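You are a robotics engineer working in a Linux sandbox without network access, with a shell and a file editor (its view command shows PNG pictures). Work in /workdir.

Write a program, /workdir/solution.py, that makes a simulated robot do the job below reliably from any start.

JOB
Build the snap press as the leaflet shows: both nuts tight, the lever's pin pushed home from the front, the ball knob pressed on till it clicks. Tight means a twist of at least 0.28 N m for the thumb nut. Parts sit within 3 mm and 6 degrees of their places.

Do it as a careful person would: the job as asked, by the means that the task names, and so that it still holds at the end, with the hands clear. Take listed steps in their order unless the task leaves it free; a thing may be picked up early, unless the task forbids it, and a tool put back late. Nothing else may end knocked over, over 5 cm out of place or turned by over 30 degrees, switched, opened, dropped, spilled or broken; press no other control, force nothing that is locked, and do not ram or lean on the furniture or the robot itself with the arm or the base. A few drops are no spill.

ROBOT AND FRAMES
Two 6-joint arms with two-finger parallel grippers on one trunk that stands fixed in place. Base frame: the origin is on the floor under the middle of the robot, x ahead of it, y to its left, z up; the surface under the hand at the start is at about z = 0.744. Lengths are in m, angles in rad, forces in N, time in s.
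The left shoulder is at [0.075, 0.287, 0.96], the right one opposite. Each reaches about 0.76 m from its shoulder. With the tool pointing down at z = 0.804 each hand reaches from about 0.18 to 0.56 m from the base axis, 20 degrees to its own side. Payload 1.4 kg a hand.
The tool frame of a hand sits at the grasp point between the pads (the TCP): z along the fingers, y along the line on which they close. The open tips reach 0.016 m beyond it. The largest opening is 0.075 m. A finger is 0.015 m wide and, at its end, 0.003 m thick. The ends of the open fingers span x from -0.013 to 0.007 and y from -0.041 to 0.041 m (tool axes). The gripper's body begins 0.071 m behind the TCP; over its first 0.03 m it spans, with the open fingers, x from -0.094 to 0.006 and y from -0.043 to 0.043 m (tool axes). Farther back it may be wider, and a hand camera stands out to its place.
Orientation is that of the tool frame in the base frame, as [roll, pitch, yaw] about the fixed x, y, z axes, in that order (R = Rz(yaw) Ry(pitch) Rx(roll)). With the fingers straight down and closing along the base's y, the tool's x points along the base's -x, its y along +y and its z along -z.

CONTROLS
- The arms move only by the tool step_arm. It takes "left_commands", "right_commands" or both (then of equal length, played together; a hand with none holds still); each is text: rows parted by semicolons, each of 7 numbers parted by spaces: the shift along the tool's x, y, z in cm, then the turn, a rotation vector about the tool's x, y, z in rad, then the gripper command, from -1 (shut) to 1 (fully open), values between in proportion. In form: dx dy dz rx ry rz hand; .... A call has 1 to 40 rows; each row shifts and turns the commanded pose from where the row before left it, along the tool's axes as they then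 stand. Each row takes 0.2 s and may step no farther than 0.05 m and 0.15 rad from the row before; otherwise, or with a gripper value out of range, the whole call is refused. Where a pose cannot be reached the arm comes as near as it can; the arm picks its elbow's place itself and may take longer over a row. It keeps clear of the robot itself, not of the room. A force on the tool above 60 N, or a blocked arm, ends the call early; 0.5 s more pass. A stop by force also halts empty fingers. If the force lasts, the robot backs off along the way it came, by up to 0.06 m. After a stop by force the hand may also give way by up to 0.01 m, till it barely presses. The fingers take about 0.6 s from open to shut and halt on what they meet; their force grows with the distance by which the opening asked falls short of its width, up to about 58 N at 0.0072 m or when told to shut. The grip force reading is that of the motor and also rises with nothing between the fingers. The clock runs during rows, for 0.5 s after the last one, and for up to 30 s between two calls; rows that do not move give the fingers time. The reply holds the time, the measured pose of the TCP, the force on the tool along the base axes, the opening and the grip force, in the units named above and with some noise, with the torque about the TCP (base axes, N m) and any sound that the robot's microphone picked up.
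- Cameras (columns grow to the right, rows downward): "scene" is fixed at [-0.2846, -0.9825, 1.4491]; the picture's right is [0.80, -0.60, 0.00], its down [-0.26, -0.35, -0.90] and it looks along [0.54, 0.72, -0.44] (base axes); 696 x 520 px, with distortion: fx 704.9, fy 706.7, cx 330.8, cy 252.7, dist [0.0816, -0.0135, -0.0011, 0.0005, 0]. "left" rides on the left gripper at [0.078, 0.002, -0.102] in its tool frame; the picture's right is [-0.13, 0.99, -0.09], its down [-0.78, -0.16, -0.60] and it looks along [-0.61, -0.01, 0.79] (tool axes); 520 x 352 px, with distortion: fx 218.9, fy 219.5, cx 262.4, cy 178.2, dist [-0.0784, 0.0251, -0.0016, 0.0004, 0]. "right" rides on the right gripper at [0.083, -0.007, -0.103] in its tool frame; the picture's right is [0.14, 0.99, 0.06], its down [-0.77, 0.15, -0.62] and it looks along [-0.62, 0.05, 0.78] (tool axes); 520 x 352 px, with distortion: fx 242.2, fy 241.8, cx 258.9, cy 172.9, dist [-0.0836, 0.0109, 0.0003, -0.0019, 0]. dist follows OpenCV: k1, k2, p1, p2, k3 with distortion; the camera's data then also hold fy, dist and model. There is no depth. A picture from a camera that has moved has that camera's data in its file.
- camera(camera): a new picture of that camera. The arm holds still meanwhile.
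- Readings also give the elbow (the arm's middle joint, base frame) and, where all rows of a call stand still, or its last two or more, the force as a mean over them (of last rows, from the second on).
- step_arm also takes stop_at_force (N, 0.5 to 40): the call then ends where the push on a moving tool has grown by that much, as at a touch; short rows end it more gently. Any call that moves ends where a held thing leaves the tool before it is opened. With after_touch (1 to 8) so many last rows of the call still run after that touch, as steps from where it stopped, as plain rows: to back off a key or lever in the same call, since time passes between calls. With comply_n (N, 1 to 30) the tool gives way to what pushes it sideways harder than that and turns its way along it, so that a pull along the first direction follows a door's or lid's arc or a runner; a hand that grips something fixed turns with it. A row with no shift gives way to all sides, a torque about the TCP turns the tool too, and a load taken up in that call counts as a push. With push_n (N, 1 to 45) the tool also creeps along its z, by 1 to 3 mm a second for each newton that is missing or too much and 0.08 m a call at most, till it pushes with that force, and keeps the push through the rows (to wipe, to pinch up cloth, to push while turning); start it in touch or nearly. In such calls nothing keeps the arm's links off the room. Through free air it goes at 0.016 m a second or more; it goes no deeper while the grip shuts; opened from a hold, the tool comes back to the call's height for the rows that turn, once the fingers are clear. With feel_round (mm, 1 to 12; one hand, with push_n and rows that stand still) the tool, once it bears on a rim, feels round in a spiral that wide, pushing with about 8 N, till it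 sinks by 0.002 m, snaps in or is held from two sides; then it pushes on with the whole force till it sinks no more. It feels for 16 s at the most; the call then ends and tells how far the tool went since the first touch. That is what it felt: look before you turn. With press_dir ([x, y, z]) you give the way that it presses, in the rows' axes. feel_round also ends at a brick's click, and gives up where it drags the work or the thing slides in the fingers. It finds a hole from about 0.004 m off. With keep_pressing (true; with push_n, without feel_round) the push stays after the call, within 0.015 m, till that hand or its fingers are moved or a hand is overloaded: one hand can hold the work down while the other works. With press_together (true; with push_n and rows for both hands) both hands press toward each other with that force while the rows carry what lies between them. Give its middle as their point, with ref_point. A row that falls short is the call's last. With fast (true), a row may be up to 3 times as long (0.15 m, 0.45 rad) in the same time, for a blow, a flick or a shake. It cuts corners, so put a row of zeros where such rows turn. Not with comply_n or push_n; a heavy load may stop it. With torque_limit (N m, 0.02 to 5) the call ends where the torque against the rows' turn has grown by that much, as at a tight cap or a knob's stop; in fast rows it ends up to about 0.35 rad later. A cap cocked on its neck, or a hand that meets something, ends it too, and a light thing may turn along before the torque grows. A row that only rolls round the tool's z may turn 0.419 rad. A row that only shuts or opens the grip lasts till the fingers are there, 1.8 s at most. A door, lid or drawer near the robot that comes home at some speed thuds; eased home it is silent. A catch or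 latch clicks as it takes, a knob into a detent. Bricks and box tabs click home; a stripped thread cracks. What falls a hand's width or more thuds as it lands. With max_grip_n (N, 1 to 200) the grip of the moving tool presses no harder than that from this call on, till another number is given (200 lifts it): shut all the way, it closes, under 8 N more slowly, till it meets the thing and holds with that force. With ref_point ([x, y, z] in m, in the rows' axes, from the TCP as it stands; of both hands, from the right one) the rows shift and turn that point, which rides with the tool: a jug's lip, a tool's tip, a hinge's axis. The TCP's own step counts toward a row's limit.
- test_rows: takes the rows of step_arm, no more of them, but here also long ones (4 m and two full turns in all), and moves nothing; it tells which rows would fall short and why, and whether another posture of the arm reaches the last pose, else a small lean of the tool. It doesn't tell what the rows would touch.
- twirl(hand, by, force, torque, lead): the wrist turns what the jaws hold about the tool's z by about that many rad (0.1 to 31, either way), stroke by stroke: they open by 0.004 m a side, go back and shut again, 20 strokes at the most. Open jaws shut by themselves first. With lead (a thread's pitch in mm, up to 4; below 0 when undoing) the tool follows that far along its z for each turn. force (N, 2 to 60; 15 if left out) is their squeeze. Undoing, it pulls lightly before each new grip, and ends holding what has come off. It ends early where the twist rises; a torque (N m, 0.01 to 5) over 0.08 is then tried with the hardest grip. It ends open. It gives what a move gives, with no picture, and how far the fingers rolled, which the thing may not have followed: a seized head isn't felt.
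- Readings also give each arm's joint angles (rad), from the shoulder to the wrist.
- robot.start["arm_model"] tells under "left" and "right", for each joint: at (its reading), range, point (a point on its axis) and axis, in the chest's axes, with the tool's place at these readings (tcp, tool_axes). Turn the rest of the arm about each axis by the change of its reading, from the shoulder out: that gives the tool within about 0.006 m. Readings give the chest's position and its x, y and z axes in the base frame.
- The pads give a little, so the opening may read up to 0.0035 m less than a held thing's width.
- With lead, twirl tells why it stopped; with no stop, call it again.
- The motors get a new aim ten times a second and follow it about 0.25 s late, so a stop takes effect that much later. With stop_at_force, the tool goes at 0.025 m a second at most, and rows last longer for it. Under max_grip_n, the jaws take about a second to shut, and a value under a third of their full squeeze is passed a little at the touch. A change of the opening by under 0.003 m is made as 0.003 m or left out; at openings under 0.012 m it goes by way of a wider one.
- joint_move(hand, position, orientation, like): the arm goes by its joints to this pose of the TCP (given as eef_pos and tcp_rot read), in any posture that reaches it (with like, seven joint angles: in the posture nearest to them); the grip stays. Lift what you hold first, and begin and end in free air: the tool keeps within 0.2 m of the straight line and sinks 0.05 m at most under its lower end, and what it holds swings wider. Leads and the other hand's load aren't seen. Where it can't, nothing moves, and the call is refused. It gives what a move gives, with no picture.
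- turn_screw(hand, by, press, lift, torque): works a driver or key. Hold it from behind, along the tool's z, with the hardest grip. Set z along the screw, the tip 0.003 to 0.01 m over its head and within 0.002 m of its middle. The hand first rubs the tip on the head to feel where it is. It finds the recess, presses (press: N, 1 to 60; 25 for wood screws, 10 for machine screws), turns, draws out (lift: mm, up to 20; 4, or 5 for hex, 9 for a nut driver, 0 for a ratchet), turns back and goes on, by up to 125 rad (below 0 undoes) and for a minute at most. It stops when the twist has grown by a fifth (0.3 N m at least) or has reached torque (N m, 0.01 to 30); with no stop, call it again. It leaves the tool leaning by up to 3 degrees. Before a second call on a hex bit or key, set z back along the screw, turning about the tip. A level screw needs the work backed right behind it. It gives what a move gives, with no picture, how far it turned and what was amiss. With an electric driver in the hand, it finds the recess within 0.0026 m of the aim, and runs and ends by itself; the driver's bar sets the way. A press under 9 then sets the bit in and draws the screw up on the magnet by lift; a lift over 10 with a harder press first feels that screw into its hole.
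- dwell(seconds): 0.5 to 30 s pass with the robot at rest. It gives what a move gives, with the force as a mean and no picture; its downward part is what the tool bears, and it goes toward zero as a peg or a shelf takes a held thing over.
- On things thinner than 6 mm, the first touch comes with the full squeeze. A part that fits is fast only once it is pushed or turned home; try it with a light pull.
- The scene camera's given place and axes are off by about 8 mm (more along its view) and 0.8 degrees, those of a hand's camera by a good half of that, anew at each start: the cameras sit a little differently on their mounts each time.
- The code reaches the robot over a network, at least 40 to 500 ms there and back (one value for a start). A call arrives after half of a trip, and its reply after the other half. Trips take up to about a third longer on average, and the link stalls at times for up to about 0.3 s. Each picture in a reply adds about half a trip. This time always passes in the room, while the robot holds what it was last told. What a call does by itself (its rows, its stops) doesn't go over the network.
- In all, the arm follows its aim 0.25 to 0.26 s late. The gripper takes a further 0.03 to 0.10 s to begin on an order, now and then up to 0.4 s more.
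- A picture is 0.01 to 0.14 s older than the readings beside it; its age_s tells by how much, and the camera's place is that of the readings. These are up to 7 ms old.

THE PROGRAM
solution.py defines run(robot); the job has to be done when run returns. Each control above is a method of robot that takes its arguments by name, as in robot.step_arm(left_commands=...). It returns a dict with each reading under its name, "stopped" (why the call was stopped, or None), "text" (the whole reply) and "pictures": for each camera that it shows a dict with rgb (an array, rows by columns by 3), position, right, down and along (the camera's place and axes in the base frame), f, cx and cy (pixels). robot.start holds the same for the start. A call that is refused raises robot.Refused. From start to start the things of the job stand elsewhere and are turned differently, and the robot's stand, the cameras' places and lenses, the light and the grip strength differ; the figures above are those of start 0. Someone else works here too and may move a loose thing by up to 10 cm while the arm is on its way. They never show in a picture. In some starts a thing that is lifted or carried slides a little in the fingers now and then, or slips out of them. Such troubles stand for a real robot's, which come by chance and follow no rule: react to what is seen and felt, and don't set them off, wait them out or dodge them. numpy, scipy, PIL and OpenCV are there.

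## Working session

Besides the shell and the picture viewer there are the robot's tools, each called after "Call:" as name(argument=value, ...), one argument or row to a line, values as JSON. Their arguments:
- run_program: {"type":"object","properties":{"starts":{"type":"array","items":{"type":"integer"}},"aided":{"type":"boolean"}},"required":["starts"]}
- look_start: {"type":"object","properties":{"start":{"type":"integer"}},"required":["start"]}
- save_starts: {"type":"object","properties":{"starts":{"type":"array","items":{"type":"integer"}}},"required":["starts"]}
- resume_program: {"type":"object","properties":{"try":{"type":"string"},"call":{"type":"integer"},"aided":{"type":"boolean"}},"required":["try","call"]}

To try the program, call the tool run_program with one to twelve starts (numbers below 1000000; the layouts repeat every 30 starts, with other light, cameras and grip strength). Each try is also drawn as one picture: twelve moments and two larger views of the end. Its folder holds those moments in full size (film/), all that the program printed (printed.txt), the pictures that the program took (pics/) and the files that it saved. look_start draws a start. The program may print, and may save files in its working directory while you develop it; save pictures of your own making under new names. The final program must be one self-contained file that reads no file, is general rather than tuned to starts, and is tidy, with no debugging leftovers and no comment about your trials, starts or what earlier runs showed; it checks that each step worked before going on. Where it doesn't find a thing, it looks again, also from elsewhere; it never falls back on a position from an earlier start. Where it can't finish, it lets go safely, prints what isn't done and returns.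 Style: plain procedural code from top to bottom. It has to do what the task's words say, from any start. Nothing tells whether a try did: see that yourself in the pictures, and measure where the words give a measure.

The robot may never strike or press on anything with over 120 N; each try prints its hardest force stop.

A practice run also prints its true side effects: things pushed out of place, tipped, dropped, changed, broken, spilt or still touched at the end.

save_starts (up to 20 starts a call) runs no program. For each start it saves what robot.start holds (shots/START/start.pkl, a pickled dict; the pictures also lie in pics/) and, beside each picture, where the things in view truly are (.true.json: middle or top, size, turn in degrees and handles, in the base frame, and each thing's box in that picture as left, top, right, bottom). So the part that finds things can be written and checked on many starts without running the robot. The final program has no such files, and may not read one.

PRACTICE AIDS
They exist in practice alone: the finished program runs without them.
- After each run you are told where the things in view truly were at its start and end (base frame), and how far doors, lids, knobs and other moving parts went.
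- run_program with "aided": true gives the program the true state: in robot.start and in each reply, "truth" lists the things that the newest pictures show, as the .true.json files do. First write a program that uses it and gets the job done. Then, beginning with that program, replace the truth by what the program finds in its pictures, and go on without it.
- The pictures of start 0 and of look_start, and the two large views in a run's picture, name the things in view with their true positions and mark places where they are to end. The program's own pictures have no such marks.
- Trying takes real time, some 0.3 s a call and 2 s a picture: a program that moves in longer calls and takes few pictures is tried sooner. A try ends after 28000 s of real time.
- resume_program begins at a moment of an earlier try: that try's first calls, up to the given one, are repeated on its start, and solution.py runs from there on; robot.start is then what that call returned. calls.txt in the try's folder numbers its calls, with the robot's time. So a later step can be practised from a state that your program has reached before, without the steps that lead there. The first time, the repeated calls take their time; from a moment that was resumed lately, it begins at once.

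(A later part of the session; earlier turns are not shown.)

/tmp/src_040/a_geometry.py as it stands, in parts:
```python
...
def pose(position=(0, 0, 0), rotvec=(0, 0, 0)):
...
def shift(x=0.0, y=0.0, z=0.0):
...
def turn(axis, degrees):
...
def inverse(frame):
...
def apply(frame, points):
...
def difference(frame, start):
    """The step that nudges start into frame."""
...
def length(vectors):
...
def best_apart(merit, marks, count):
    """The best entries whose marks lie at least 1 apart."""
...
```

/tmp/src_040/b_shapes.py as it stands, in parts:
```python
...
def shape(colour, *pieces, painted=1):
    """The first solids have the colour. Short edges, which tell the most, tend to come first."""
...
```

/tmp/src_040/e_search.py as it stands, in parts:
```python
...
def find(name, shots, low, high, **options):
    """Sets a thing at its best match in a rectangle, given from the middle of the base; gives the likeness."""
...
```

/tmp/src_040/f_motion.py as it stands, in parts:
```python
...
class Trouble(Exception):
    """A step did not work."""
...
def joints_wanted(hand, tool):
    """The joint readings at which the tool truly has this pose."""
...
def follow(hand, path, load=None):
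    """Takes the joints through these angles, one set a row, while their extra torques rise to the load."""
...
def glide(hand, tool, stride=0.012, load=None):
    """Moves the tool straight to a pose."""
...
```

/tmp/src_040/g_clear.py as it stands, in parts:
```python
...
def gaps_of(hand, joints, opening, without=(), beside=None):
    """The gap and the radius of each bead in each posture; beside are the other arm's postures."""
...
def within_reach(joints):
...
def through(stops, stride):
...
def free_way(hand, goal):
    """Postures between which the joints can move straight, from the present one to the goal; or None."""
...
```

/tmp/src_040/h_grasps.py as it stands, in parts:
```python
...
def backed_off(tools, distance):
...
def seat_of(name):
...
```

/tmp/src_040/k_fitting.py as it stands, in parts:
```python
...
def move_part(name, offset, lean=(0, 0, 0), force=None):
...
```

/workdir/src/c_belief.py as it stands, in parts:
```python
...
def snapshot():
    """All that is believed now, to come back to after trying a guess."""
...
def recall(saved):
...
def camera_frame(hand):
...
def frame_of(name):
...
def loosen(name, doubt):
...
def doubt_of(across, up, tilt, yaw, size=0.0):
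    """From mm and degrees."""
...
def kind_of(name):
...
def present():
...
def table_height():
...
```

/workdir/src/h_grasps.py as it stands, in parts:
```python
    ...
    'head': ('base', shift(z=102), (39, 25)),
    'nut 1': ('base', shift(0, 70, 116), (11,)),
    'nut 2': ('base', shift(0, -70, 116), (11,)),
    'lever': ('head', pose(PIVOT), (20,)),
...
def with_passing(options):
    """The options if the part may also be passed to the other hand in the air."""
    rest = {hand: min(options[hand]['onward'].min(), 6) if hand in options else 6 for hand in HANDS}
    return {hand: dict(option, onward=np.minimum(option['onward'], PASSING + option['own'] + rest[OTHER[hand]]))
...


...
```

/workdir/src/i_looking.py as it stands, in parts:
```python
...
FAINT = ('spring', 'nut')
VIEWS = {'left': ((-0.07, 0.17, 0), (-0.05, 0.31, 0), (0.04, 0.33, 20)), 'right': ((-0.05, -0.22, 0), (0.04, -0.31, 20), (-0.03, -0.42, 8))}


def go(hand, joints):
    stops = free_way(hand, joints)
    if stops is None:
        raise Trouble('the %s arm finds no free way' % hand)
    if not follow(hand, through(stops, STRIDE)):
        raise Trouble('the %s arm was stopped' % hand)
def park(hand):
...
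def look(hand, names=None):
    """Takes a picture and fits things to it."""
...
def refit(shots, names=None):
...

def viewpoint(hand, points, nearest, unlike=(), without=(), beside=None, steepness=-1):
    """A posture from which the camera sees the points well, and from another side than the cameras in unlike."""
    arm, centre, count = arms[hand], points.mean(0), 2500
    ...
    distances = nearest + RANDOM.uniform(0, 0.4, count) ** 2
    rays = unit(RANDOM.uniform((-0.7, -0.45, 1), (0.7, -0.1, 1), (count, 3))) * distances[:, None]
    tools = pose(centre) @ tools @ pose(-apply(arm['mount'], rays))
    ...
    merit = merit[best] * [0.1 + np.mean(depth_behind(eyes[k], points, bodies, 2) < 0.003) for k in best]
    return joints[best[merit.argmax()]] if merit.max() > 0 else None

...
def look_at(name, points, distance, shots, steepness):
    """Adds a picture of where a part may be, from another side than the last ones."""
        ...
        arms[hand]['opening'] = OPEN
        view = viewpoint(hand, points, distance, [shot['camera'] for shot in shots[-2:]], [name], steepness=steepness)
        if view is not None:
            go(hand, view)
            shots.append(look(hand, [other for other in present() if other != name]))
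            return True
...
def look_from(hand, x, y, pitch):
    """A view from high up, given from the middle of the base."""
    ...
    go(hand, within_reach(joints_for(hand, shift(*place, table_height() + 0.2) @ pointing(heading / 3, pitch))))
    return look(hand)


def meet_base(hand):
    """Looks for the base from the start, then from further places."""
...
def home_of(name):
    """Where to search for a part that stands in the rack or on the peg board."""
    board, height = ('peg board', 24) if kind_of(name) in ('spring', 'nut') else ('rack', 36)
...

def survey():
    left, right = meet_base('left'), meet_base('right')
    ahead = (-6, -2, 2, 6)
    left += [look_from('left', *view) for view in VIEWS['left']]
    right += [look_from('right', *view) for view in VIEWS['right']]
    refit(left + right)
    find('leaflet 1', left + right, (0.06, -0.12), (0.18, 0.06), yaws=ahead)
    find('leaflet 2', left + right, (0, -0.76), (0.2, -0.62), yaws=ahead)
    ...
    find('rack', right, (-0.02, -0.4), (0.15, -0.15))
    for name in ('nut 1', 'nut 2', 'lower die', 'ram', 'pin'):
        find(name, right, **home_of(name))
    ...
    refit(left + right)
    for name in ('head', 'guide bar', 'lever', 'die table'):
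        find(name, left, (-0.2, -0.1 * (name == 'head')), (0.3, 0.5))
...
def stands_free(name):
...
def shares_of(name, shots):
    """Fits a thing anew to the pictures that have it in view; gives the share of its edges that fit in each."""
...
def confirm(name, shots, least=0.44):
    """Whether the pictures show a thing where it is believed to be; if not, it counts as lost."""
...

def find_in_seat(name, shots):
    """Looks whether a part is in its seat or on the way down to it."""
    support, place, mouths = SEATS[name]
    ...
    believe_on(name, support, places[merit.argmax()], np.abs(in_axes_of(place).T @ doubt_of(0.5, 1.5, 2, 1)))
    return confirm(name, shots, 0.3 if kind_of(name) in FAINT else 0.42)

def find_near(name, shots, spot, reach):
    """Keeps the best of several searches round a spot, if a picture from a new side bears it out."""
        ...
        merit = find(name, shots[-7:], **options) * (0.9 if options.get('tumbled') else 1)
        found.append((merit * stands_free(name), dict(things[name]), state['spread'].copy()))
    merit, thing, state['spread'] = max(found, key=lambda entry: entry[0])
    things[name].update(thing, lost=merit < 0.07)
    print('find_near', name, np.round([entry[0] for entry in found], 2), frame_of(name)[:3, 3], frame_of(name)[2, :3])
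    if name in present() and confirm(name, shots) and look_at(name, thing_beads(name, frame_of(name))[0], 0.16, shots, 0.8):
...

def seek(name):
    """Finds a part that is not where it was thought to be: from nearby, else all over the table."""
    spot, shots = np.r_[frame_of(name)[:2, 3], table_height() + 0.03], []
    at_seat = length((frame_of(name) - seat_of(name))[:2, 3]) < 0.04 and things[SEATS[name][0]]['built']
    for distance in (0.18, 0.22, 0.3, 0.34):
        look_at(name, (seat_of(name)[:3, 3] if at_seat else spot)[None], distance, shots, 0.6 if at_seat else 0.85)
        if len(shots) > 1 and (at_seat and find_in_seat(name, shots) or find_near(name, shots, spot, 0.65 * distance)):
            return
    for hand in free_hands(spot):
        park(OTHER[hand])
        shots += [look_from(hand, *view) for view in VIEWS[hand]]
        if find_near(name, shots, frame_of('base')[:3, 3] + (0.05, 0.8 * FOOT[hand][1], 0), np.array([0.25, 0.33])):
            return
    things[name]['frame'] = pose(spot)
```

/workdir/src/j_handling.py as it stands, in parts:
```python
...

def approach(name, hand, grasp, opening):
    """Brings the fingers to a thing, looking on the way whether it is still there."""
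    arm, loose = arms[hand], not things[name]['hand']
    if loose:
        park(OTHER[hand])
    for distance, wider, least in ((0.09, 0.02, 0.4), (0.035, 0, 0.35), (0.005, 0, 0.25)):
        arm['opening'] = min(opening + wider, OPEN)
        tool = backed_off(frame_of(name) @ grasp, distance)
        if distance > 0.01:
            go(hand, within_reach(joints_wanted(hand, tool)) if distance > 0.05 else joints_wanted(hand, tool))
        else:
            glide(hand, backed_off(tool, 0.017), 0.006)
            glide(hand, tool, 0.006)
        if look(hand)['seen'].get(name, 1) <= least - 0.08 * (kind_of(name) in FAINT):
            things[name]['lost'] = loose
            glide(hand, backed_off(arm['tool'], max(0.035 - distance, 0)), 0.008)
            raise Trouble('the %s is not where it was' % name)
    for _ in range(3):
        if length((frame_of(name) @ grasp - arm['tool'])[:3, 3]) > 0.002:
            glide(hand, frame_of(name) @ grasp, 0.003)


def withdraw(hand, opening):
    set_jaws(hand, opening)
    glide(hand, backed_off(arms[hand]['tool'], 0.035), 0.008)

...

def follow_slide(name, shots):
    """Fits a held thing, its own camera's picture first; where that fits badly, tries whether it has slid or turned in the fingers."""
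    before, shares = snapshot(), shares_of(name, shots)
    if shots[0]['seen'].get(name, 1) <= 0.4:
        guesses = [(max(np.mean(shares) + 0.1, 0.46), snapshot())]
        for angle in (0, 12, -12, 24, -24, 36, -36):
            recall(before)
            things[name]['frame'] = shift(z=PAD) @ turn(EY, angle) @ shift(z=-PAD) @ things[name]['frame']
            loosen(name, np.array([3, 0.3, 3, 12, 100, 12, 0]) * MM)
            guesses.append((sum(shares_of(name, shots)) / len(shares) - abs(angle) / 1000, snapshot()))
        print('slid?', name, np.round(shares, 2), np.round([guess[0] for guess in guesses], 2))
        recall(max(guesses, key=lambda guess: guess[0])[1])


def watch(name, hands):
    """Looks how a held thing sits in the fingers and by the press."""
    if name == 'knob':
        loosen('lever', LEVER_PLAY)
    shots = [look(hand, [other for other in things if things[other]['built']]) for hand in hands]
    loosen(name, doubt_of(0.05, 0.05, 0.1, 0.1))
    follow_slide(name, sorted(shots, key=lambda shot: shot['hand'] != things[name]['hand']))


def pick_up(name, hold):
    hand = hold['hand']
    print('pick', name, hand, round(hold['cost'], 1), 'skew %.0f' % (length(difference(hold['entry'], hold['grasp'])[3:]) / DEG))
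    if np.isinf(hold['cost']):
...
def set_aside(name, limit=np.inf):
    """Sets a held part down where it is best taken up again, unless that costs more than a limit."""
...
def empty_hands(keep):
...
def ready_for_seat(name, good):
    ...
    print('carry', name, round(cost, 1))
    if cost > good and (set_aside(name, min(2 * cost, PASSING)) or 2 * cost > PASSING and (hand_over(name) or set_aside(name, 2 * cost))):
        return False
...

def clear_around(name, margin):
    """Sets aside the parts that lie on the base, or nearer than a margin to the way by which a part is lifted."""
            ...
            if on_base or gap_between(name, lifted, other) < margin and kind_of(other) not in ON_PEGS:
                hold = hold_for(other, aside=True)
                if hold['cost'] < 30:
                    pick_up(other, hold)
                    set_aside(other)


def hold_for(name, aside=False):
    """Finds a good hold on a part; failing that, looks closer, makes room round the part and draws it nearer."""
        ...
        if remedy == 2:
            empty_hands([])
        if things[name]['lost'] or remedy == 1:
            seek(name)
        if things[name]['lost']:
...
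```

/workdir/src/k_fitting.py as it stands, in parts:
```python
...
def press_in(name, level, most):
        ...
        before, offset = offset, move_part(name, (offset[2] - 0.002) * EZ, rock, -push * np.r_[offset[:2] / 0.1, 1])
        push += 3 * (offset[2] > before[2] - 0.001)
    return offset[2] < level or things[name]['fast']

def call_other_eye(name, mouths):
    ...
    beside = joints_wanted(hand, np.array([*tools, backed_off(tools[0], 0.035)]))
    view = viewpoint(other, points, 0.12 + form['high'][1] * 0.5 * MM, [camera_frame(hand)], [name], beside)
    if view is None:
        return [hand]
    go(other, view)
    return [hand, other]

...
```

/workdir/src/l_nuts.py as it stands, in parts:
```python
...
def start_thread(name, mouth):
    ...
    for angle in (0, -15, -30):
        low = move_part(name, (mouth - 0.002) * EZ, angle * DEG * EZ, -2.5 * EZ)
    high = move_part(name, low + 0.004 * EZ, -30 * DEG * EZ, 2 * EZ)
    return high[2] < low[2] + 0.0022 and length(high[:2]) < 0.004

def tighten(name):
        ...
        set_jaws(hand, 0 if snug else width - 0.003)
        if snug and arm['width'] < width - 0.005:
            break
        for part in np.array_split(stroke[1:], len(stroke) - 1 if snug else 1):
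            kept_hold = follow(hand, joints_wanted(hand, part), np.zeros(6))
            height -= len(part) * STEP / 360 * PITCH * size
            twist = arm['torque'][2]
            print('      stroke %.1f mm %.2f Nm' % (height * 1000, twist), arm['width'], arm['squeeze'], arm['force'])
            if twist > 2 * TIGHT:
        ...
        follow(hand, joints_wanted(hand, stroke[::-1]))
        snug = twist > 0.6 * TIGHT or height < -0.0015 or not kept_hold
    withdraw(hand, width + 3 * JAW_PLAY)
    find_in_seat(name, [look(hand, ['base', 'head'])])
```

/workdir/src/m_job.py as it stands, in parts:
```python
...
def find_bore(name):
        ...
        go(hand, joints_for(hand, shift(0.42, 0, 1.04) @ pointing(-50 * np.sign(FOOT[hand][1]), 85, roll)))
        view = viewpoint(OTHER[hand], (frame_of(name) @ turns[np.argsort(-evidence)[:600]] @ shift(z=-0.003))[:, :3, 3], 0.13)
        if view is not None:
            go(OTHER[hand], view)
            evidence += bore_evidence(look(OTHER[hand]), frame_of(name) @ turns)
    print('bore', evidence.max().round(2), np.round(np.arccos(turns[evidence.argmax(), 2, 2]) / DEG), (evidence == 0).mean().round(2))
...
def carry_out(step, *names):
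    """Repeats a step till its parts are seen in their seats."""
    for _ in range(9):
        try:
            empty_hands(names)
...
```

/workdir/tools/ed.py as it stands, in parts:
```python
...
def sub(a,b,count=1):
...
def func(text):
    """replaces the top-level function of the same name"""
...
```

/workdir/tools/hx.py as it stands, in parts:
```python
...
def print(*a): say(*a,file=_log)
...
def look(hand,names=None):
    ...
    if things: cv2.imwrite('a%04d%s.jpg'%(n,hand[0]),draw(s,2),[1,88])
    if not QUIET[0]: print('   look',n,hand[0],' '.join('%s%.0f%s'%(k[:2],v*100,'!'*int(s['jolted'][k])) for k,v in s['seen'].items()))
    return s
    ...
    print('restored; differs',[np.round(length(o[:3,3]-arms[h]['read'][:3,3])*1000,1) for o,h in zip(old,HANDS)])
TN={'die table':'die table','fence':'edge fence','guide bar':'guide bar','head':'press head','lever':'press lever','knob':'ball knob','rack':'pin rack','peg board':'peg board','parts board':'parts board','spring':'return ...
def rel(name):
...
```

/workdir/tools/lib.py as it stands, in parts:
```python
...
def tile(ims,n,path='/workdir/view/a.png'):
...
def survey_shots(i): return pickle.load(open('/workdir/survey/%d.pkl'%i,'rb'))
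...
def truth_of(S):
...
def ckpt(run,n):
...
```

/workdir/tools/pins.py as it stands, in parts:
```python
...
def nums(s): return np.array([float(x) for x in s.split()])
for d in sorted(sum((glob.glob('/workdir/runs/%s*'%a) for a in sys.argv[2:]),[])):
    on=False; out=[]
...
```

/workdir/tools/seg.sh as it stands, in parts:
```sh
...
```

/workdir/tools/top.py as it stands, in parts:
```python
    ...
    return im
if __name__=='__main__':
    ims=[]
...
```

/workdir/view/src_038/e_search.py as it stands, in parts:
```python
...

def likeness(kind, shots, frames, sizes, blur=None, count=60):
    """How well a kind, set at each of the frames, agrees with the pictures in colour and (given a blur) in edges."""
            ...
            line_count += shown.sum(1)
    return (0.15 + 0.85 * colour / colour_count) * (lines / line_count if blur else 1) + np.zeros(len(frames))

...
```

View /workdir/view/a.png

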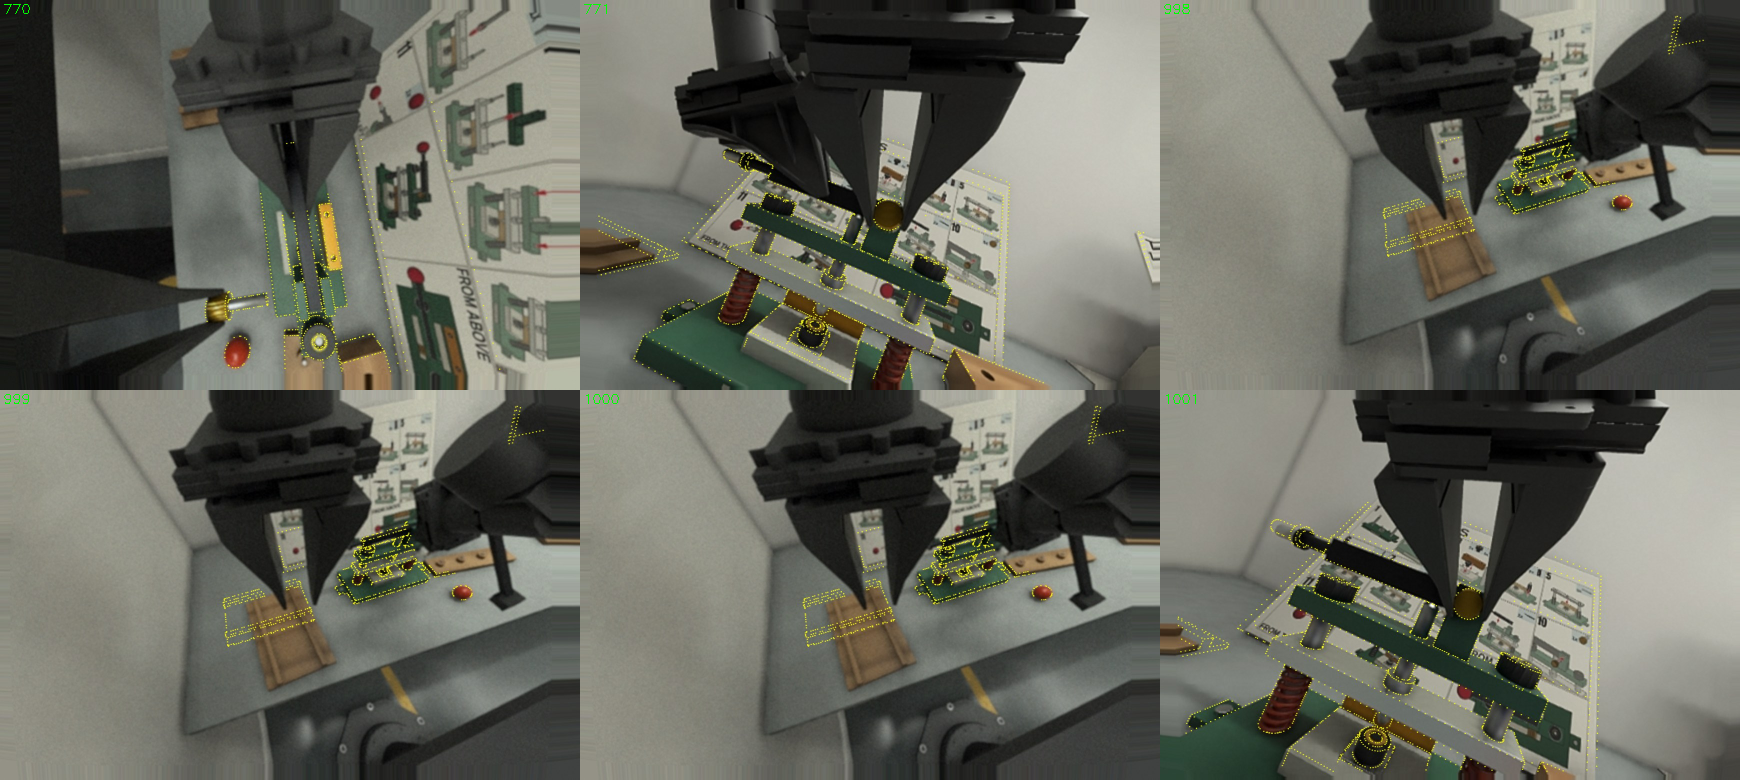

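```bash
cd /workdir; tools/seg.sh 040_start46 965 1005 100 | grep -v '^ look' | tail -32; cd tools; python - <<'E'
from lib import *
rows=[]
for i in range(30):
    T=truth_of(survey_shots(i)); g=lambda n:[t for t in T if t['name']==n]
    b=g('parts board')
    if not b: print(i,'none'); continue
    b=b[0]
    if i==0: print({k:v for k,v in b.items() if k!='box'})
    B=shift(*b['centre'])@turn(EZ,b.get('turn_deg',b.get('turn',0)) if not isinstance(b.get('turn'),list) else b['turn'][2]); o='%d y%.0f '%(i,np.arctan2(B[1,0],B[0,0])/DEG)+'s%.0f,%.0f'%tuple(np.array(b['size'][:2])*1000)
    for n in('guide bar','press lever','press head'):
        for t in g(n)[:1]:
            p=apply(inverse(B),np.array([t['centre']]))[0]*1000; o+=' | %.0f %.0f %.0f'%(p[0],p[1],(t.get('turn_deg',t.get('turn',0))-b.get('turn_deg',b.get('turn',0))+90)%180-90)
    rows.append(o)
print('\n'.join(rows))
E
```

```text
 [0 0 -0.4] [0.12 -0.03 -16] [-1 0.4 1.6] [0.2 0.4 0.1] [-16.9 -1.3 0.7]
 [0 0 -0.4] [0.19 -0.07 -19] [-1.4 0.3 1.2] [0.2 0.4 0.2] [-19.5 -0.4 2.5]
 [0 0 -0.8] [0.30 -0.07 -22] [-1.5 0.3 1.2] [0.2 0.4 0.2] [-21.2 2.6 1.5]
 [0 0 -0.8] [0.37 -0.06 -25] [-1.6 0.6 1.1] [-0.2 0.4 -0.2] [-24.8 0.9 0.3]
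 [0 0 -0.9] [0.43 -0.17 -28] [-1.6 0.7 1] [0 0.3 -0.1] [-26.9 2.7 1.4]
 [0 0 1] [0 0 0] [0.1 -1.7 0.7] [-0.1 0.1 -0.6] [0.2 -0.7 -1.5]
 pressed [-0.1 -0.5 1.4 0.1 0.2 -0.5]
 [0 0 -0.6] [0.00 0.01 -4] [-0.3 -0.3 0.7] [0 0.4 0.1] [-6.4 -1.5 1.4]
 [0 0 -1.3] [0.02 0.02 -7] [-0.8 1.6 2.4] [0.2 0.6 0] [-10.2 0.9 2.3]
 [0 0 0.4] [0.08 -0.16 -10] [-0.9 1.6 2.4] [0.2 0.4 -0.2] [-10.2 2.5 1.4]
 [0 0 0.4] [0.12 -0.20 -13] [-0.8 1.6 2] [0.1 0.4 -0.2] [-11.8 1.7 0.2]
 [0 0 0] [0.13 -0.26 -16] [-1 1.3 1.9] [0.1 0.3 -0.2] [-16.2 3.4 0.9]
 [0 0 -0.1] [0.19 -0.25 -19] [-1.3 1.5 1.8] [0.2 0.3 -0.3] [-19.8 0.5 0.6]
 [0 0 -0.2] [0.28 -0.33 -22] [-1.2 1.4 1.8] [0 0.3 -0.3] [-22.4 1.4 0.2]
 [0 0 -0.2] [0.31 -0.35 -25] [-1.4 1.5 2] [0.1 0.4 -0.4] [-24.2 2.5 0.3]
 [0 0 -0] [0.40 -0.42 -28] [-1.8 1.4 1.6] [-0.1 0.4 -0.5] [-27.3 2.1 1.1]
 [0 0 -0.4] [0.56 -0.42 -31] [-2 1.1 1.6] [-0.2 0.4 -0.5] [-29.7 3 0.3]
 [0 0 -0.4] [0.68 -0.38 -34] [-2.1 1.1 1.6] [-0.2 0.4 -0.6] [-31.5 4.4 0.9]
 [996] stopped in row 2 (right hand): the arm was blocked; the commanded pose is now the measured on
 [0 0 -0.4] [0.79 -0.40 -37] [-5.2 2.9 9.3] [1 3.4 -1.3] [-1.4 -0.4 -2.6]
 [997] stopped in row 9 (right hand): the arm was blocked; the commanded pose is now the measured on
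 [0 0 7.3] [2.06 -1.17 -40] [-3.7 3 9.6] [2 0.6 1.5] [-1.1 -1.4 -0.2]
 [998] stopped in row 8 (right hand): the arm was blocked; the commanded pose is now the measured on
 [0 0 7.6] [1.58 -1.30 -43] [-3.9 3.9 9.5] [2.9 -0.2 -1.1] [-4.1 0.6 -1.4]
 [0 0 9.5] [0 0 0] [2.4 0.5 1.8] [-0.5 -2.8 1.2] [-2.3 -2.7 -0.7]
 pressed [1.2 0.2 1.4 -0.7 -2.7 1.1]
confirm pin [0.7] [0.2 -0.2 -0.7 -1.9 2.2 0]
confirm lever [0.72] [0.2 0.3 0.5 -1.7 1.6 0]
DONE lever [0.2 0.3 0.5 -1.7 1.6 0]
DONE pin [0.2 -0.2 -0.7 -1.9 2.2 0]
CHECKPOINT 1005 11 knob t=1682
pick knob left 0.8 skew 0
{'name': 'parts board', 'centre': [0.366, 0.322, 0.753], 'size': [0.141, 0.234, 0.018], 'yaw': -85.0, 'tilt': 0, 'foot_top_z': [0.744, 0.763]}
0 y0 s141,234 | -95 8 0 | -10 17 0 | 163 52 0
1 y0 s137,234 | -107 1 0 | 6 17 0 | -37 -240 0
2 y0 s150,212 | -80 -2 0 | -8 16 0 | 146 48 0
3 y0 s151,223 | -82 -20 0 | -1 25 0 | 22 -257 0
4 y0 s141,235 | -89 38 0 | -1 19 0 | -52 -104 0
5 y0 s151,230 | -78 4 0 | 5 21 0 | -44 -190 0
6 y0 s134,208 | -72 -35 0 | -6 18 0 | -116 -241 0
7 y0 s136,236 | -100 -14 0 | -3 11 0 | -94 -218 0
8 y0 s145,229 | -84 17 0 | 8 18 0 | 210 17 0
9 y0 s135,209 | -88 -36 0 | -5 11 0 | 177 115 0
10 y0 s130,216 | -95 -10 0 | 4 18 0 | 60 -55 0
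11 y0 s142,221 | -82 38 0 | 1 23 0 | 187 76 0
12 y0 s139,228 | -69 23 0 | 8 17 0 | 156 65 0
13 y0 s141,220 | -89 2 0 | -13 17 0 | 157 95 0
14 y0 s137,233 | -76 7 0 | 4 4 0 | 108 53 0
15 y0 s147,238 | -90 -44 0 | -7 14 0 | -23 -208 0
16 y0 s140,204 | -50 -9 0 | 4 11 0 | 67 130 0
17 y0 s130,222 | -102 -16 0 | -11 22 0 | 42 -144 0
18 y0 s141,203 | -73 43 0 | 6 13 0 | 122 64 0
19 y0 s138,228 | -69 -4 0 | 1 33 0 | 152 159 0
20 y0 s134,221 | -68 -13 0 | 2 32 0 | 95 121 0
21 y0 s149,218 | -66 -35 0 | 6 11 0 | 56 57 0
22 y0 s135,208 | -76 3 0 | -8 20 0 | 9 -226 0
23 y0 s151,215 | -67 13 0 | -3 13 0 | 116 105 0
24 y0 s149,206 | -75 -61 0 | -9 10 0 | 101 66 0
25 y0 s130,206 | -74 6 0 | 9 11 0 | 159 73 0
26 y0 s131,226 | -104 21 0 | 16 20 0 | -64 -147 0
27 y0 s130,207 | -71 39 0 | 7 5 0 | -8 -351 0
28 y0 s139,229 | -86 8 0 | 3 19 0 | 242 93 0
29 y0 s152,216 | -62 -6 0 | -5 24 0 | 128 70 0
```

```bash
cd /workdir/tools; python - <<'E'
from lib import *
rows=[]
for i in range(30):
    T=truth_of(survey_shots(i)); g=lambda n:[t for t in T if t['name']==n]
    b=g('parts board')[0]
    B=shift(*b['centre'])@turn(EZ,b['yaw']); o='%d y%.0f'%(i,b['yaw'])
    for n in('guide bar','press lever'):
        for t in g(n)[:1]:
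            p=apply(inverse(B),np.array([t['centre']]))[0]*1000; o+=' | %.0f %.0f %.0f'%(p[0],p[1],(t['yaw']-b['yaw']+90)%180-90)
    rows.append(o)
print('   '.join(rows[::2]))
# board estimate vs guide bar in full runs
for d in sorted(glob.glob('/workdir/runs/03[78]_*')+glob.glob('/workdir/runs/040_*')):
    r=d[14:]; c=min(int(f.split('/c')[-1][:-4]) for f in glob.glob(d+'/c[0-9]*.pkl')); ckpt(r,c)
    o=r[9:]+':'
    for n in('guide bar','lever'):
        F=inverse(frame_of('parts board'))@frame_of(n)@pose(things[n]['shape']['middle']*MM); o+=' %.0f,%.0f,%.0f'%(F[0,3]*1000,F[1,3]*1000,(np.arctan2(F[0,1],F[1,1])/DEG+90)%180-90)
    print(o,end='  ')
E
```

```text
0 y-85 | -16 -94 -2 | -18 -8 -47   2 y-89 | 1 -80 0 | -16 -8 0   4 y-102 | -19 -95 11 | -18 -5 58   6 y-82 | 25 -76 4 | -19 -3 0   8 y-91 | -16 -84 0 | -18 8 21   10 y-98 | 23 -93 -7 | -18 1 0   12 y-117 | 11 -72 20 | -19 -1 0   14 y-95 | -0 -76 -13 | -4 4 0   16 y-89 | 8 -50 2 | -11 4 -5   18 y-110 | -15 -83 15 | -14 1 11   20 y-91 | 14 -68 -10 | -32 1 0   22 y-82 | -14 -75 -13 | -21 -5 0   24 y-50 | -1 -97 -2 | -13 -0 -1   26 y-101 | -1 -106 -8 | -23 12 19   28 y-96 | 1 -86 0 | -19 1 0
31: -122,17,-0 -6,-2,-10  33: -79,0,-0 11,41,-5  34: -87,14,-12 5,2,-13  38: -86,14,-0 4,1,1  41: -84,17,-37 1,35,0  44: -74,-1,13 2,12,-3  30: -246,97,3 16,-6,15  32: 74,1,-1 -10,-37,17  35: 70,1,-5 -10,-22,7  36: 70,30,-7 -4,-41,-36  37: 116,6,12 17,5,-9  40: -9,26,6 -106,-31,-1  42: 74,13,-21 3,-35,-0  47: 112,1,9 19,-6,5  51: 36,-42,-81 25,41,84  53: 53,2,-31 -3,-27,-19  55: -70,-22,-7 111,106,13  59: 44,16,-27 -5,-35,-14  30: -230,98,4 13,-4,16  35: 71,1,-5 -11,-33,-2  37: -107,-11,10 -6,-6,-11  39: 94,11,-22 -7,-2,-19  40: -92,-23,9 7,30,2  43: 92,2,-0 24,-30,-26  44: 71,-3,13 -8,-23,-6  45: 96,19,13 6,-31,-20  46: 44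,-116,83 36,-53,78  49: 72,7,8 3,-46,2  50: 68,14,11 3,-47,-16  53: 45,4,-32 -10,-24,-19  
```

```bash
cd /workdir/tools; python - <<'E'
from ed import *
func('''
def survey():
    left, right = meet_base('left'), meet_base('right')
    left += [look_from('left', *view) for view in VIEWS['left']]
    right += [look_from('right', *view) for view in VIEWS['right']]
    find_all(left, right)
''')
sub('def survey():','''def find_all(left, right):
    """Finds every thing in the pictures of the left and the right hand."""
    refit(left + right)
    find('leaflet 1', left + right, (0.06, -0.12), (0.18, 0.06), yaws=(-6, -2, 2, 6))
    find('leaflet 2', left + right, (0, -0.76), (0.2, -0.62), yaws=(-6, -2, 2, 6))
    for name in ('spring 1', 'spring 2'):
        find(name, right, (-0.14, -0.45), (0.06, -0.1), height=24, yaws=[0])
    middle = (frame_of('spring 1') + frame_of('spring 2'))[:2, 3] / 2 - frame_of('base')[:2, 3]
    find('peg board', right, middle - (0.02, 0.05), middle + (0.02, 0.05))
    find('rack', right, (-0.02, -0.4), (0.15, -0.15))
    for name in ('nut 1', 'nut 2', 'lower die', 'ram', 'pin'):
        find(name, right, **home_of(name))
    find('parts board', left, (-0.15, 0.12), (0.1, 0.42), yaws=range(-45, 46, 9))
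    find('other board', right, (-0.18, -0.65), (0.08, -0.38))
    refit(left + right)
    for name in ('head', 'guide bar', 'lever', 'die table'):
        find(name, left, (-0.2, -0.1 * (name == 'head')), (0.3, 0.5))
        confirm(name, left)
    for name in ('fence', 'knob'):
        find(name, right, (-0.2, -0.55), (0.3, 0))
        confirm(name, right)
    find('parts board', left, (-0.15, 0.12), (0.1, 0.42), yaws=range(-45, 46, 9))


def survey():''')
E
cat > d2.py <<'E'
"""d2.py RUN... : replays the survey's detection; prints things that are lost or off the truth"""
from lib import *
import lib
lib.print=lambda *a:None; lib.rel=lambda n:np.zeros(1)
TN={'die table':'die table','fence':'edge fence','guide bar':'guide bar','head':'press head','lever':'press lever','knob':'ball knob','rack':'pin rack','peg board':'peg board','parts board':'parts board','spring':'return spring','nut':'thumb nut','lower die':'lower die','pin':'pivot pin','ram':'ram'}
def errors(layout):
    T=truth_of(survey_shots(layout)); b=[t for t in T if t['name']=='press base' and t['centre'][1]>-.3][0]; out={}
    for n in things:
        c=[t for t in T if t['name']==TN.get(kind_of(n))]
        if c:
            f=things[n]['shape']; p=apply(frame_of(n),(f['low']+f['high'])[None]/2*MM*things[n]['size'])[0][:2]-frame_of('base')[:2,3]
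            t=min(c,key=lambda t:length(np.subtract(t['centre'],b['centre'])[:2]-p)); out[n]=(length(np.subtract(t['centre'],b['centre'])[:2]-p)*1000,(np.arctan2(frame_of(n)[1,0],frame_of(n)[0,0])/DEG-t['yaw'])%180-90)
    return out
def survey_of(r):
    c=min(int(f.split('/c')[-1][:-4]) for f in glob.glob('/workdir/runs/%s/c[0-9]*.pkl'%r)); S=replay(r,c,range(c+1))
    for n in things: things[n]['lost']=n!='base'
    return [[s for s in S if s['hand']==h] for h in HANDS]
if __name__=='__main__':
    for d in sorted(sum((glob.glob('/workdir/runs/%s*'%a) for a in sys.argv[1:]),[])):
        r=d[14:]; find_all(*survey_of(r)); E=errors(int(r[9:])%30)
        print(r[9:],'pb%.0f/%.0f'%E.pop('parts board'),' '.join('%s%.0f%s'%(n[:2],e[0],'?'*things[n]['lost']) for n,e in E.items() if e[0]>12 or things[n]['lost']),end=' | ',flush=True)
E
(OMP_NUM_THREADS=1 python - 040 < d2.py > /tmp/o1 2>&1 &  OMP_NUM_THREADS=1 python - 038 < d2.py > /tmp/o2 2>&1; wait); cat /tmp/o1; echo; cat /tmp/o2
```

```text
Traceback (most recent call last):
  File "<stdin>", line 20, in <module>
  File "<stdin>", line 7, in errors
IndexError: list index out of range

Traceback (most recent call last):
  File "<stdin>", line 20, in <module>
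  File "<stdin>", line 7, in errors
IndexError: list index out of range
```

```bash
cd /workdir/tools; python - <<'E'
from lib import *
print(sorted({t['name'] for t in truth_of(survey_shots(0))}))
E
```

```text
['ball knob', 'die table', 'edge fence', 'felt washer', 'guide bar', 'leaflet', 'lower die', 'parts board', 'peg board', 'pin rack', 'pivot pin', 'press head', 'press lever', 'ram', 'return spring', 'tension disc', 'thumb nut']
```

```bash
cd /workdir/tools; python - <<'E'
s=open('d2.py').read()
s=s.replace("b=[t for t in T if t['name']=='press base' and t['centre'][1]>-.3][0]; ","b=dict(centre=frame_of('base')[:3,3]); ").replace("e[0]>12","e[0]>17")
open('d2.py','w').write(s)
E
(OMP_NUM_THREADS=1 python - 040 < d2.py > /tmp/o1 2>&1 &  OMP_NUM_THREADS=1 python - 038 < d2.py > /tmp/o2 2>&1; wait); cat /tmp/o1; echo; cat /tmp/o2
```

```text
Traceback (most recent call last):
  File "<stdin>", line 21, in <module>
  File "<stdin>", line 21, in <genexpr>
TypeError: can't multiply sequence by non-int of type 'numpy.bool'

Traceback (most recent call last):
  File "<stdin>", line 21, in <module>
  File "<stdin>", line 21, in <genexpr>
TypeError: can't multiply sequence by non-int of type 'numpy.bool'
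```

```bash
cd /workdir/tools; sed -i "s/'?'\*things\[n\]\['lost'\]/'?'*int(things[n]['lost'])/" d2.py
time (OMP_NUM_THREADS=1 python - 040 < d2.py > /tmp/o1 2>&1 &  OMP_NUM_THREADS=1 python - 038 < d2.py > /tmp/o2 2>&1; wait); cat /tmp/o1; echo; cat /tmp/o2
```

```text
30 pb15/-1 he23 gu369? | 35 pb3/-0 fe146? | 37 pb16/-0 nu21 | 39 pb3/0  | 40 pb11/0  | 43 pb5/1 kn101? | 44 pb6/-1 di27 | 45 pb2/0 he8? le238? | 46 pb15/1 le6? | 49 pb7/-0 he34 le185? di283 | 50 pb2/1 le4? | 53 pb15/1 he17 di18 | 
30 pb17/-1 he26 gu375? | 32 pb10/-1  | 35 pb4/-0 fe127? | 36 pb12/-1 le17? | 37 pb17/-1  | 40 pb11/-0  | 42 pb6/-1  | 47 pb10/-0 le18 di23 | 51 pb4/1  | 53 pb26/-1 di20 | 55 pb10/-2 nu76 he18 le177? di20 | 59 pb34/-0 sp28 sp25 pe25 ra28 nu25 nu27 lo26 ra28 pi35 he28 gu24 le26? di30 fe28 kn25 | 
real	4m4.867s
user	7m51.715s
sys	0m11.910s
```

```bash
cd /workdir/tools; cat > /tmp/a.py <<'E'
from d2 import *
L,R=survey_of('040_start49'); find_all(L,R)
print(frame_of('die table')[:3,3],things['die table']['lost'],[s['seen'].get('die table') for s in L])
T=truth_of(survey_shots(19)); print([ (t['name'],t['centre'],t['yaw'],t['tilt']) for t in T if t['name'] in('die table','press head')])
tile([dots(s,['die table','head','leaflet 1'],.85) for s in L[1:]],2)
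E
python - < /tmp/a.py
```

```text
[0.51  0.093 0.739] True [None, None, None, None, None]
[('die table', [0.548, 0.378, 0.744], 134.0, 0), ('press head', [0.491, 0.426, 0.775], -77.0, 7)]
```

View /workdir/view/a.png

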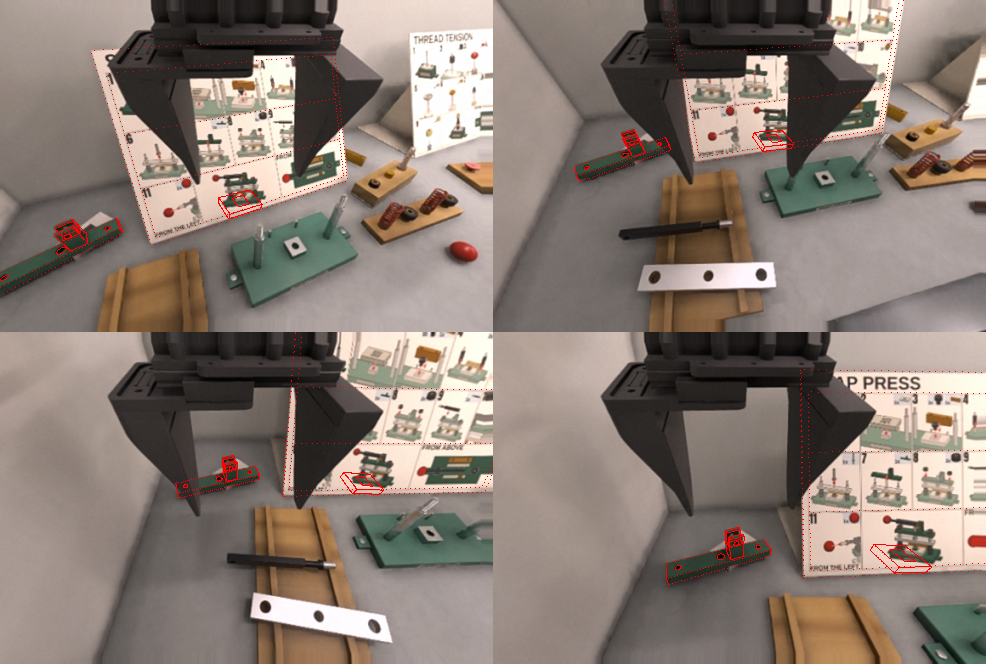

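```bash
cd /workdir/tools; python - <<'E'
from lib import *
for r,ns,name in (('040_start44',(681,683,686,702,704,707),'lever'),('040_start40',(173,175,178),'fence')):
  for n in ns:
    try: s=loadshot(r,n)
    except Exception as e: print(n,'none'); continue
    h=s['hand']; T=arms[h]['tool']; p=apply(inverse(frame_of(name))@T,np.array([[0,0,.016]]))[0]*1000
    print(n,p.round(1),(inverse(frame_of(name))@T)[:3,2].round(2),frame_of(name)[2,:3].round(2),round((frame_of(name)[2,3]-table_height())*1000,1),round(arms[h]['width']*1000),s['was'].get(name))
E
```

```text
681 [ 5.4 75.5 77.5] [ 0.03 -0.24 -0.97] [-0.01 -0.05  1.  ] 27.7 39 0.5940811
683 [ 5.6 66.8 22.7] [ 0.02 -0.24 -0.97] [-0.01 -0.05  1.  ] 27.6 20 0.49354294
686 [-4.8 61.  -3.6] [-0.02 -0.25 -0.97] [-0.01 -0.05  1.  ] 27.6 20 0.22435823
702 [-81.6  56.7   3.2] [ 1.   -0.01  0.02] [-1.   -0.   -0.09] 22.2 48 0.6505891
704 [-28.6  59.6   1.3] [1.   0.01 0.01] [-1.   -0.01 -0.09] 21.9 28 0.6019993
707 [ 1.6 61.5 -1.4] [ 1.    0.01 -0.01] [-1.   -0.01 -0.09] 21.9 28 0.19682346
173 [-86.1  19.   10.6] [ 1.  0. -0.] [-1.  0.  0.] 6.6 55 0.7663242
175 [-32.5  19.6   6.7] [ 1.    0.01 -0.01] [-1. -0.  0.] 6.6 35 0.7165148
178 [-9.9 19.3  7.4] [ 1.   -0.   -0.01] [-1.   -0.01  0.  ] 6.5 35 0.7375912
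```

```bash
cd /workdir/tools; python - <<'E'
from ed import *
# --- search
sub('''def likeness(kind, shots, frames''','''def in_the_open(points):
    """Whether points lie outside the easels of the leaflets, whose drawings look like the parts."""
    free = np.ones(points.shape[:-1], bool)
    for name in {'leaflet 1', 'leaflet 2'} & set(present()):
        x, y, z = np.moveaxis(apply(inverse(frame_of(name)), points) / (things[name]['size'] * MM), -1, 0)
        free &= (x < 0.57 * z + 3) | (np.abs(y) > 210)
    return free


def likeness(kind, shots, frames''')
sub("(lines / line_count if blur else 1) + np.zeros(len(frames))","(lines / line_count if blur else 1) * in_the_open(apply(frames, inside)).mean(1) ** 4")
# --- going
func('''
def go(hand, joints):
    if not arrive(hand, joints):
        raise Trouble('the %s arm finds no free way' % hand)
''')
sub('def go(hand, joints):','''def arrive(hand, joints):
    """Takes an arm to a posture, if a free way leads there."""
    stops = free_way(hand, joints)
    if stops is not None and not follow(hand, through(stops, STRIDE)) and np.abs(arms[hand]['joints'] - joints).max() > 0.07:
        raise Trouble('the %s arm was stopped' % hand)
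    return stops is not None


def go(hand, joints):''')
sub('''def viewpoint(hand, points, nearest, unlike=(), without=(), beside=None, steepness=-1):
    """A posture from which the camera sees the points well, and from another side than the cameras in unlike."""''','''def face(hand, points, nearest, unlike=(), without=(), beside=None, steepness=-1):
    """Tries to take a camera to where it sees the points well, and from another side than the cameras in unlike."""''')
sub("(-0.7, -0.45, 1), (0.7, -0.1, 1)","(-0.7, -0.52, 1), (0.7, -0.22, 1)")
sub("    return joints[best[merit.argmax()]] if merit.max() > 0 else None","    return any(merit[k] > 0 and arrive(hand, joints[best[k]]) for k in best_apart(merit, joints[best], 3))")
sub('''        view = viewpoint(hand, points, distance, [shot['camera'] for shot in shots[-2:]], [name], steepness=steepness)
        if view is not None:
            go(hand, view)
''','''        if face(hand, points, distance, [shot['camera'] for shot in shots[-2:]], [name], steepness=steepness):
''')
sub('''    view = viewpoint(other, points, 0.12 + form['high'][1] * 0.5 * MM, [camera_frame(hand)], [name], beside)
    if view is None:
        return [hand]
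    go(other, view)
    return [hand, other]''','''    return [hand] + [other] * face(other, points, 0.12 + form['high'][1] * 0.5 * MM, [camera_frame(hand)], [name], beside)''')
sub('''        view = viewpoint(OTHER[hand], (frame_of(name) @ turns[np.argsort(-evidence)[:600]] @ shift(z=-0.003))[:, :3, 3], 0.13)
        if view is not None:
            go(OTHER[hand], view)
''','''        if face(OTHER[hand], (frame_of(name) @ turns[np.argsort(-evidence)[:600]] @ shift(z=-0.003))[:, :3, 3], 0.13):
''')
# --- seat check, seek
sub('''def find_in_seat(name, shots):
    """Looks whether a part is in its seat or on the way down to it."""''','''def find_in_seat(name, shots, expected=True):
    """Looks whether a part is in its seat or on the way down to it."""''')
sub("0.3 if kind_of(name) in FAINT else 0.42)","0.3 if expected and kind_of(name) in FAINT else 0.42)")
sub('''        found.append((merit * stands_free(name), dict(things[name]), state['spread'].copy()))
    merit, thing, state['spread'] = max(found, key=lambda entry: entry[0])
    things[name].update(thing, lost=merit < 0.07)
''','''        found.append((merit * stands_free(name), snapshot()))
    merit, saved = max(found, key=lambda entry: entry[0])
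    recall(saved)
    things[name]['lost'] = merit < 0.07
''')
func('''
def seek(name):
    """Finds a part that is not where it was thought to be: from nearby, else all over the table."""
    spot, shots = np.r_[frame_of(name)[:2, 3], table_height() + 0.03], []
    at_seat = length((frame_of(name) - seat_of(name))[:2, 3]) < 0.04 and things[SEATS[name][0]]['built']
    for distance in (0.18, 0.22, 0.3, 0.34):
        look_at(name, (seat_of(name)[:3, 3] if at_seat else spot)[None], distance, shots, 0.6 if at_seat else 0.85)
        if len(shots) > 1 and (at_seat and find_in_seat(name, shots, things[name]['fast']) or find_near(name, shots, spot, 0.65 * distance)):
            return
    for spots in sorted(apply(frame_of('base'), SCANS), key=lambda spots: length(spots.mean(0) - spot)):
        for point in spots + RANDOM.normal(size=spots.shape) * (0.02, 0.02, 0):
            look_at(name, point[None], 0.26, shots, 0.85)
        if find_near(name, shots, spots.mean(0) + 0.05 * EX, np.array([0.25, 0.33])):
            return
    things[name]['frame'] = pose(spot)
''')
sub('''(0.04, -0.31, 20), (-0.03, -0.42, 8))}
''','''(0.04, -0.31, 20), (-0.03, -0.42, 8))}
SCANS = np.array([[(-0.1, 0.02, 0), (-0.1, 0.22, 0), (0.07, 0.2, 0), (0.13, 0.37, 0), (-0.05, 0.39, 0)],
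                  [(-0.1, -0.13, 0), (-0.1, -0.33, 0), (0.08, -0.22, 0), (0.13, -0.4, 0), (-0.05, -0.47, 0)]])
''')
# --- approach
func('''
def approach(name, hand, grasp, opening):
    """Brings the fingers to a thing, looking on the way whether it is still there."""
    arm, loose = arms[hand], not things[name]['hand']
    if loose:
        park(OTHER[hand])
    arm['opening'] = min(opening + 0.02, OPEN)
    for distance, least in ((0.09, 0.4), (0.035, 0.35), (0.005, 0.25)):
        tool = frame_of(name) @ grasp
        if distance > 0.05:
            go(hand, within_reach(joints_wanted(hand, backed_off(tool, distance))))
        elif distance > 0.01:
            arm['opening'] = opening and widest_opening(hand, tool, opening)
            go(hand, joints_wanted(hand, backed_off(tool, distance)))
        else:
            for stage in (0.024, 0.014, distance):
                close_in(hand, backed_off(tool, stage), (arm['opening'] - opening) / 4 + 0.0015)
        if look(hand)['seen'].get(name, 1) <= least - 0.08 * (kind_of(name) in FAINT):
            things[name]['lost'] = loose
            glide(hand, backed_off(arm['tool'], max(0.035 - distance, 0)), 0.008)
            raise Trouble('the %s is not where it was' % name)
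    for _ in range(3):
        if length((frame_of(name) @ grasp - arm['tool'])[:3, 3]) > 0.002:
            glide(hand, frame_of(name) @ grasp, 0.003)
''')
sub('def approach(name, hand','''def widest_opening(hand, tool, least):
    """How far the fingers can open at a pose without coming close to anything."""
    openings = np.minimum(least + np.arange(0, 0.017, 0.002), OPEN)
    gaps = np.hstack([gaps_of(hand, np.tile(joints_wanted(hand, backed_off(tool, distance)), (len(openings), 1)), openings)[0]
                      for distance in (0, 0.02, 0.035)])
    return openings[(gaps > np.minimum(gaps[0], 0.008) - 0.0005).all(1).cumprod().sum() - 1]


def close_in(hand, tool, tolerance):
    """Glides to a pose, and again while the fingers stand to one side of it."""
    for _ in range(4):
        glide(hand, tool, 0.005)
        if abs((tool - arms[hand]['tool'])[:3, 3] @ tool[:3, 1]) < tolerance:
            break


def approach(name, hand''')
# --- watch
func('''
def follow_slide(name, shots):
    """Fits a held thing to pictures; where it fits badly, tries whether it has slid or turned in the fingers."""
    before, shares = snapshot(), shares_of(name, shots)
    if min(shares, default=1) <= 0.4:
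        guesses = [(max(np.mean(shares) + 0.1, 0.46), snapshot())]
        for x, z, angle in RANDOM.normal(size=(50, 3)) * (0.002, 0.002, 16):
            recall(before)
            things[name]['frame'] = shift(x, 0, PAD + z) @ turn(EY, angle) @ shift(z=-PAD) @ things[name]['frame']
            loosen(name, np.array([2, 0.3, 2, 10, 70, 10, 0]) * MM)
            guesses.append((sum(shares_of(name, shots)[:len(shares)]) / len(shares) - abs(angle) / 1000, snapshot()))
        print('slid?', name, np.round(shares, 2), np.round([guesses[0][0], max(guess[0] for guess in guesses[1:])], 2))
        recall(max(guesses, key=lambda guess: guess[0])[1])
''')
func('''
def watch(name, hands):
    """Looks how a held thing sits in the fingers and by the press."""
    held = things[name]['frame']
    if name == 'knob':
        loosen('lever', LEVER_PLAY)
    shots = [look(hand, [other for other in things if things[other]['built']]) for hand in hands]
    loosen(name, doubt_of(0.05, 0.05, 0.1, 0.1))
    follow_slide(name, sorted(shots, key=lambda shot: shot['hand'] != things[name]['hand']))
    if abs(difference(things[name]['frame'], held)[4]) > 10 * DEG:
        raise Trouble('the %s has turned in the fingers' % name)
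''')
sub("print('slid?', name, np.round(shares","print('slid?', name, np.round(shares")
# --- regrasp
sub("set_aside(name, min(2 * cost, PASSING)) or","set_aside(name, min(2 * cost, PASSING + 2 * good)) or")
sub("min(options[hand]['onward'].min(), 6) if hand in options else 6 for","min(options[hand]['onward'].min(), 16) if hand in options else 6 for")
sub('''                hold = hold_for(other, aside=True)
                if hold['cost'] < 30:
                    pick_up(other, hold)
                    set_aside(other)
''','''                move_away(other)
''')
sub('def clear_around(name, margin):','''def move_away(name):
    hold = hold_for(name, aside=True)
    if hold['cost'] < 30:
        pick_up(name, hold)
        set_aside(name)


def uncover(name):
    """Moves the head, which is large enough to hide a part, so that the part is next sought where the head lay."""
    if 'head' in present() and not things['head']['built']:
        things[name]['frame'] = frame_of('head')
        move_away('head')


def clear_around(name, margin):''')
sub('''            empty_hands([])
            raise Trouble('the %s is not to be seen' % name)''','''            empty_hands([])
            uncover(name)
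            raise Trouble('the %s is not to be seen' % name)''')
# --- nuts
sub("shift(0, 70, 116), (11,))","shift(0, 70, 116), (12,))"); sub("shift(0, -70, 116), (11,))","shift(0, -70, 116), (12,))")
sub('''-30 * DEG * EZ, 2 * EZ)
    return high[2] < low[2] + 0.0022 and length(high[:2]) < 0.004''','''-30 * DEG * EZ, 3.5 * EZ)
    return high[2] < low[2] + 0.0025 and length(high[:2]) < 0.006''')
sub("move_part(name, (mouth - 0.002) * EZ, angle","move_part(name, (mouth - 0.003) * EZ, angle")
sub('''    look(hand)
    for _ in range(int(12 * 360 / STEP''','''    if look(hand)['seen'].get(name, 1) < 0.2:
        things[name]['lost'] = True
        raise Trouble('the %s is not to be seen on its stud' % name)
    for _ in range(int(16 * 360 / STEP''')
sub('''        if snug and arm['width'] < width - 0.005:
            break
''','''        if arm['width'] < width - 0.005:
            break
''')
sub('''        snug = twist > 0.6 * TIGHT or height < -0.0015 or not kept_hold
    withdraw(hand, width + 3 * JAW_PLAY)
    find_in_seat(name, [look(hand, ['base', 'head'])])''','''        snug = twist > 0.6 * TIGHT or height < -0.0015 or not kept_hold or squeeze < 2
    withdraw(hand, width + 3 * JAW_PLAY)
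    find_in_seat(name, [look(hand, ['base', 'head'])], things[name]['fast'])''')
sub("            twist = arm['torque'][2]\n","            twist, squeeze = arm['torque'][2], arm['squeeze']\n")
sub("    for _ in range(9):\n        try:","    for _ in range(14):\n        try:")
# --- pin
sub('''        push += 3 * (offset[2] > before[2] - 0.001)
''','''        push += most if state['readings']['stopped'] else 3 * (offset[2] > before[2] - 0.001)
''')
E
grep -n "viewpoint" ../src/*.py *.py | head
```

```text
(no output)
```

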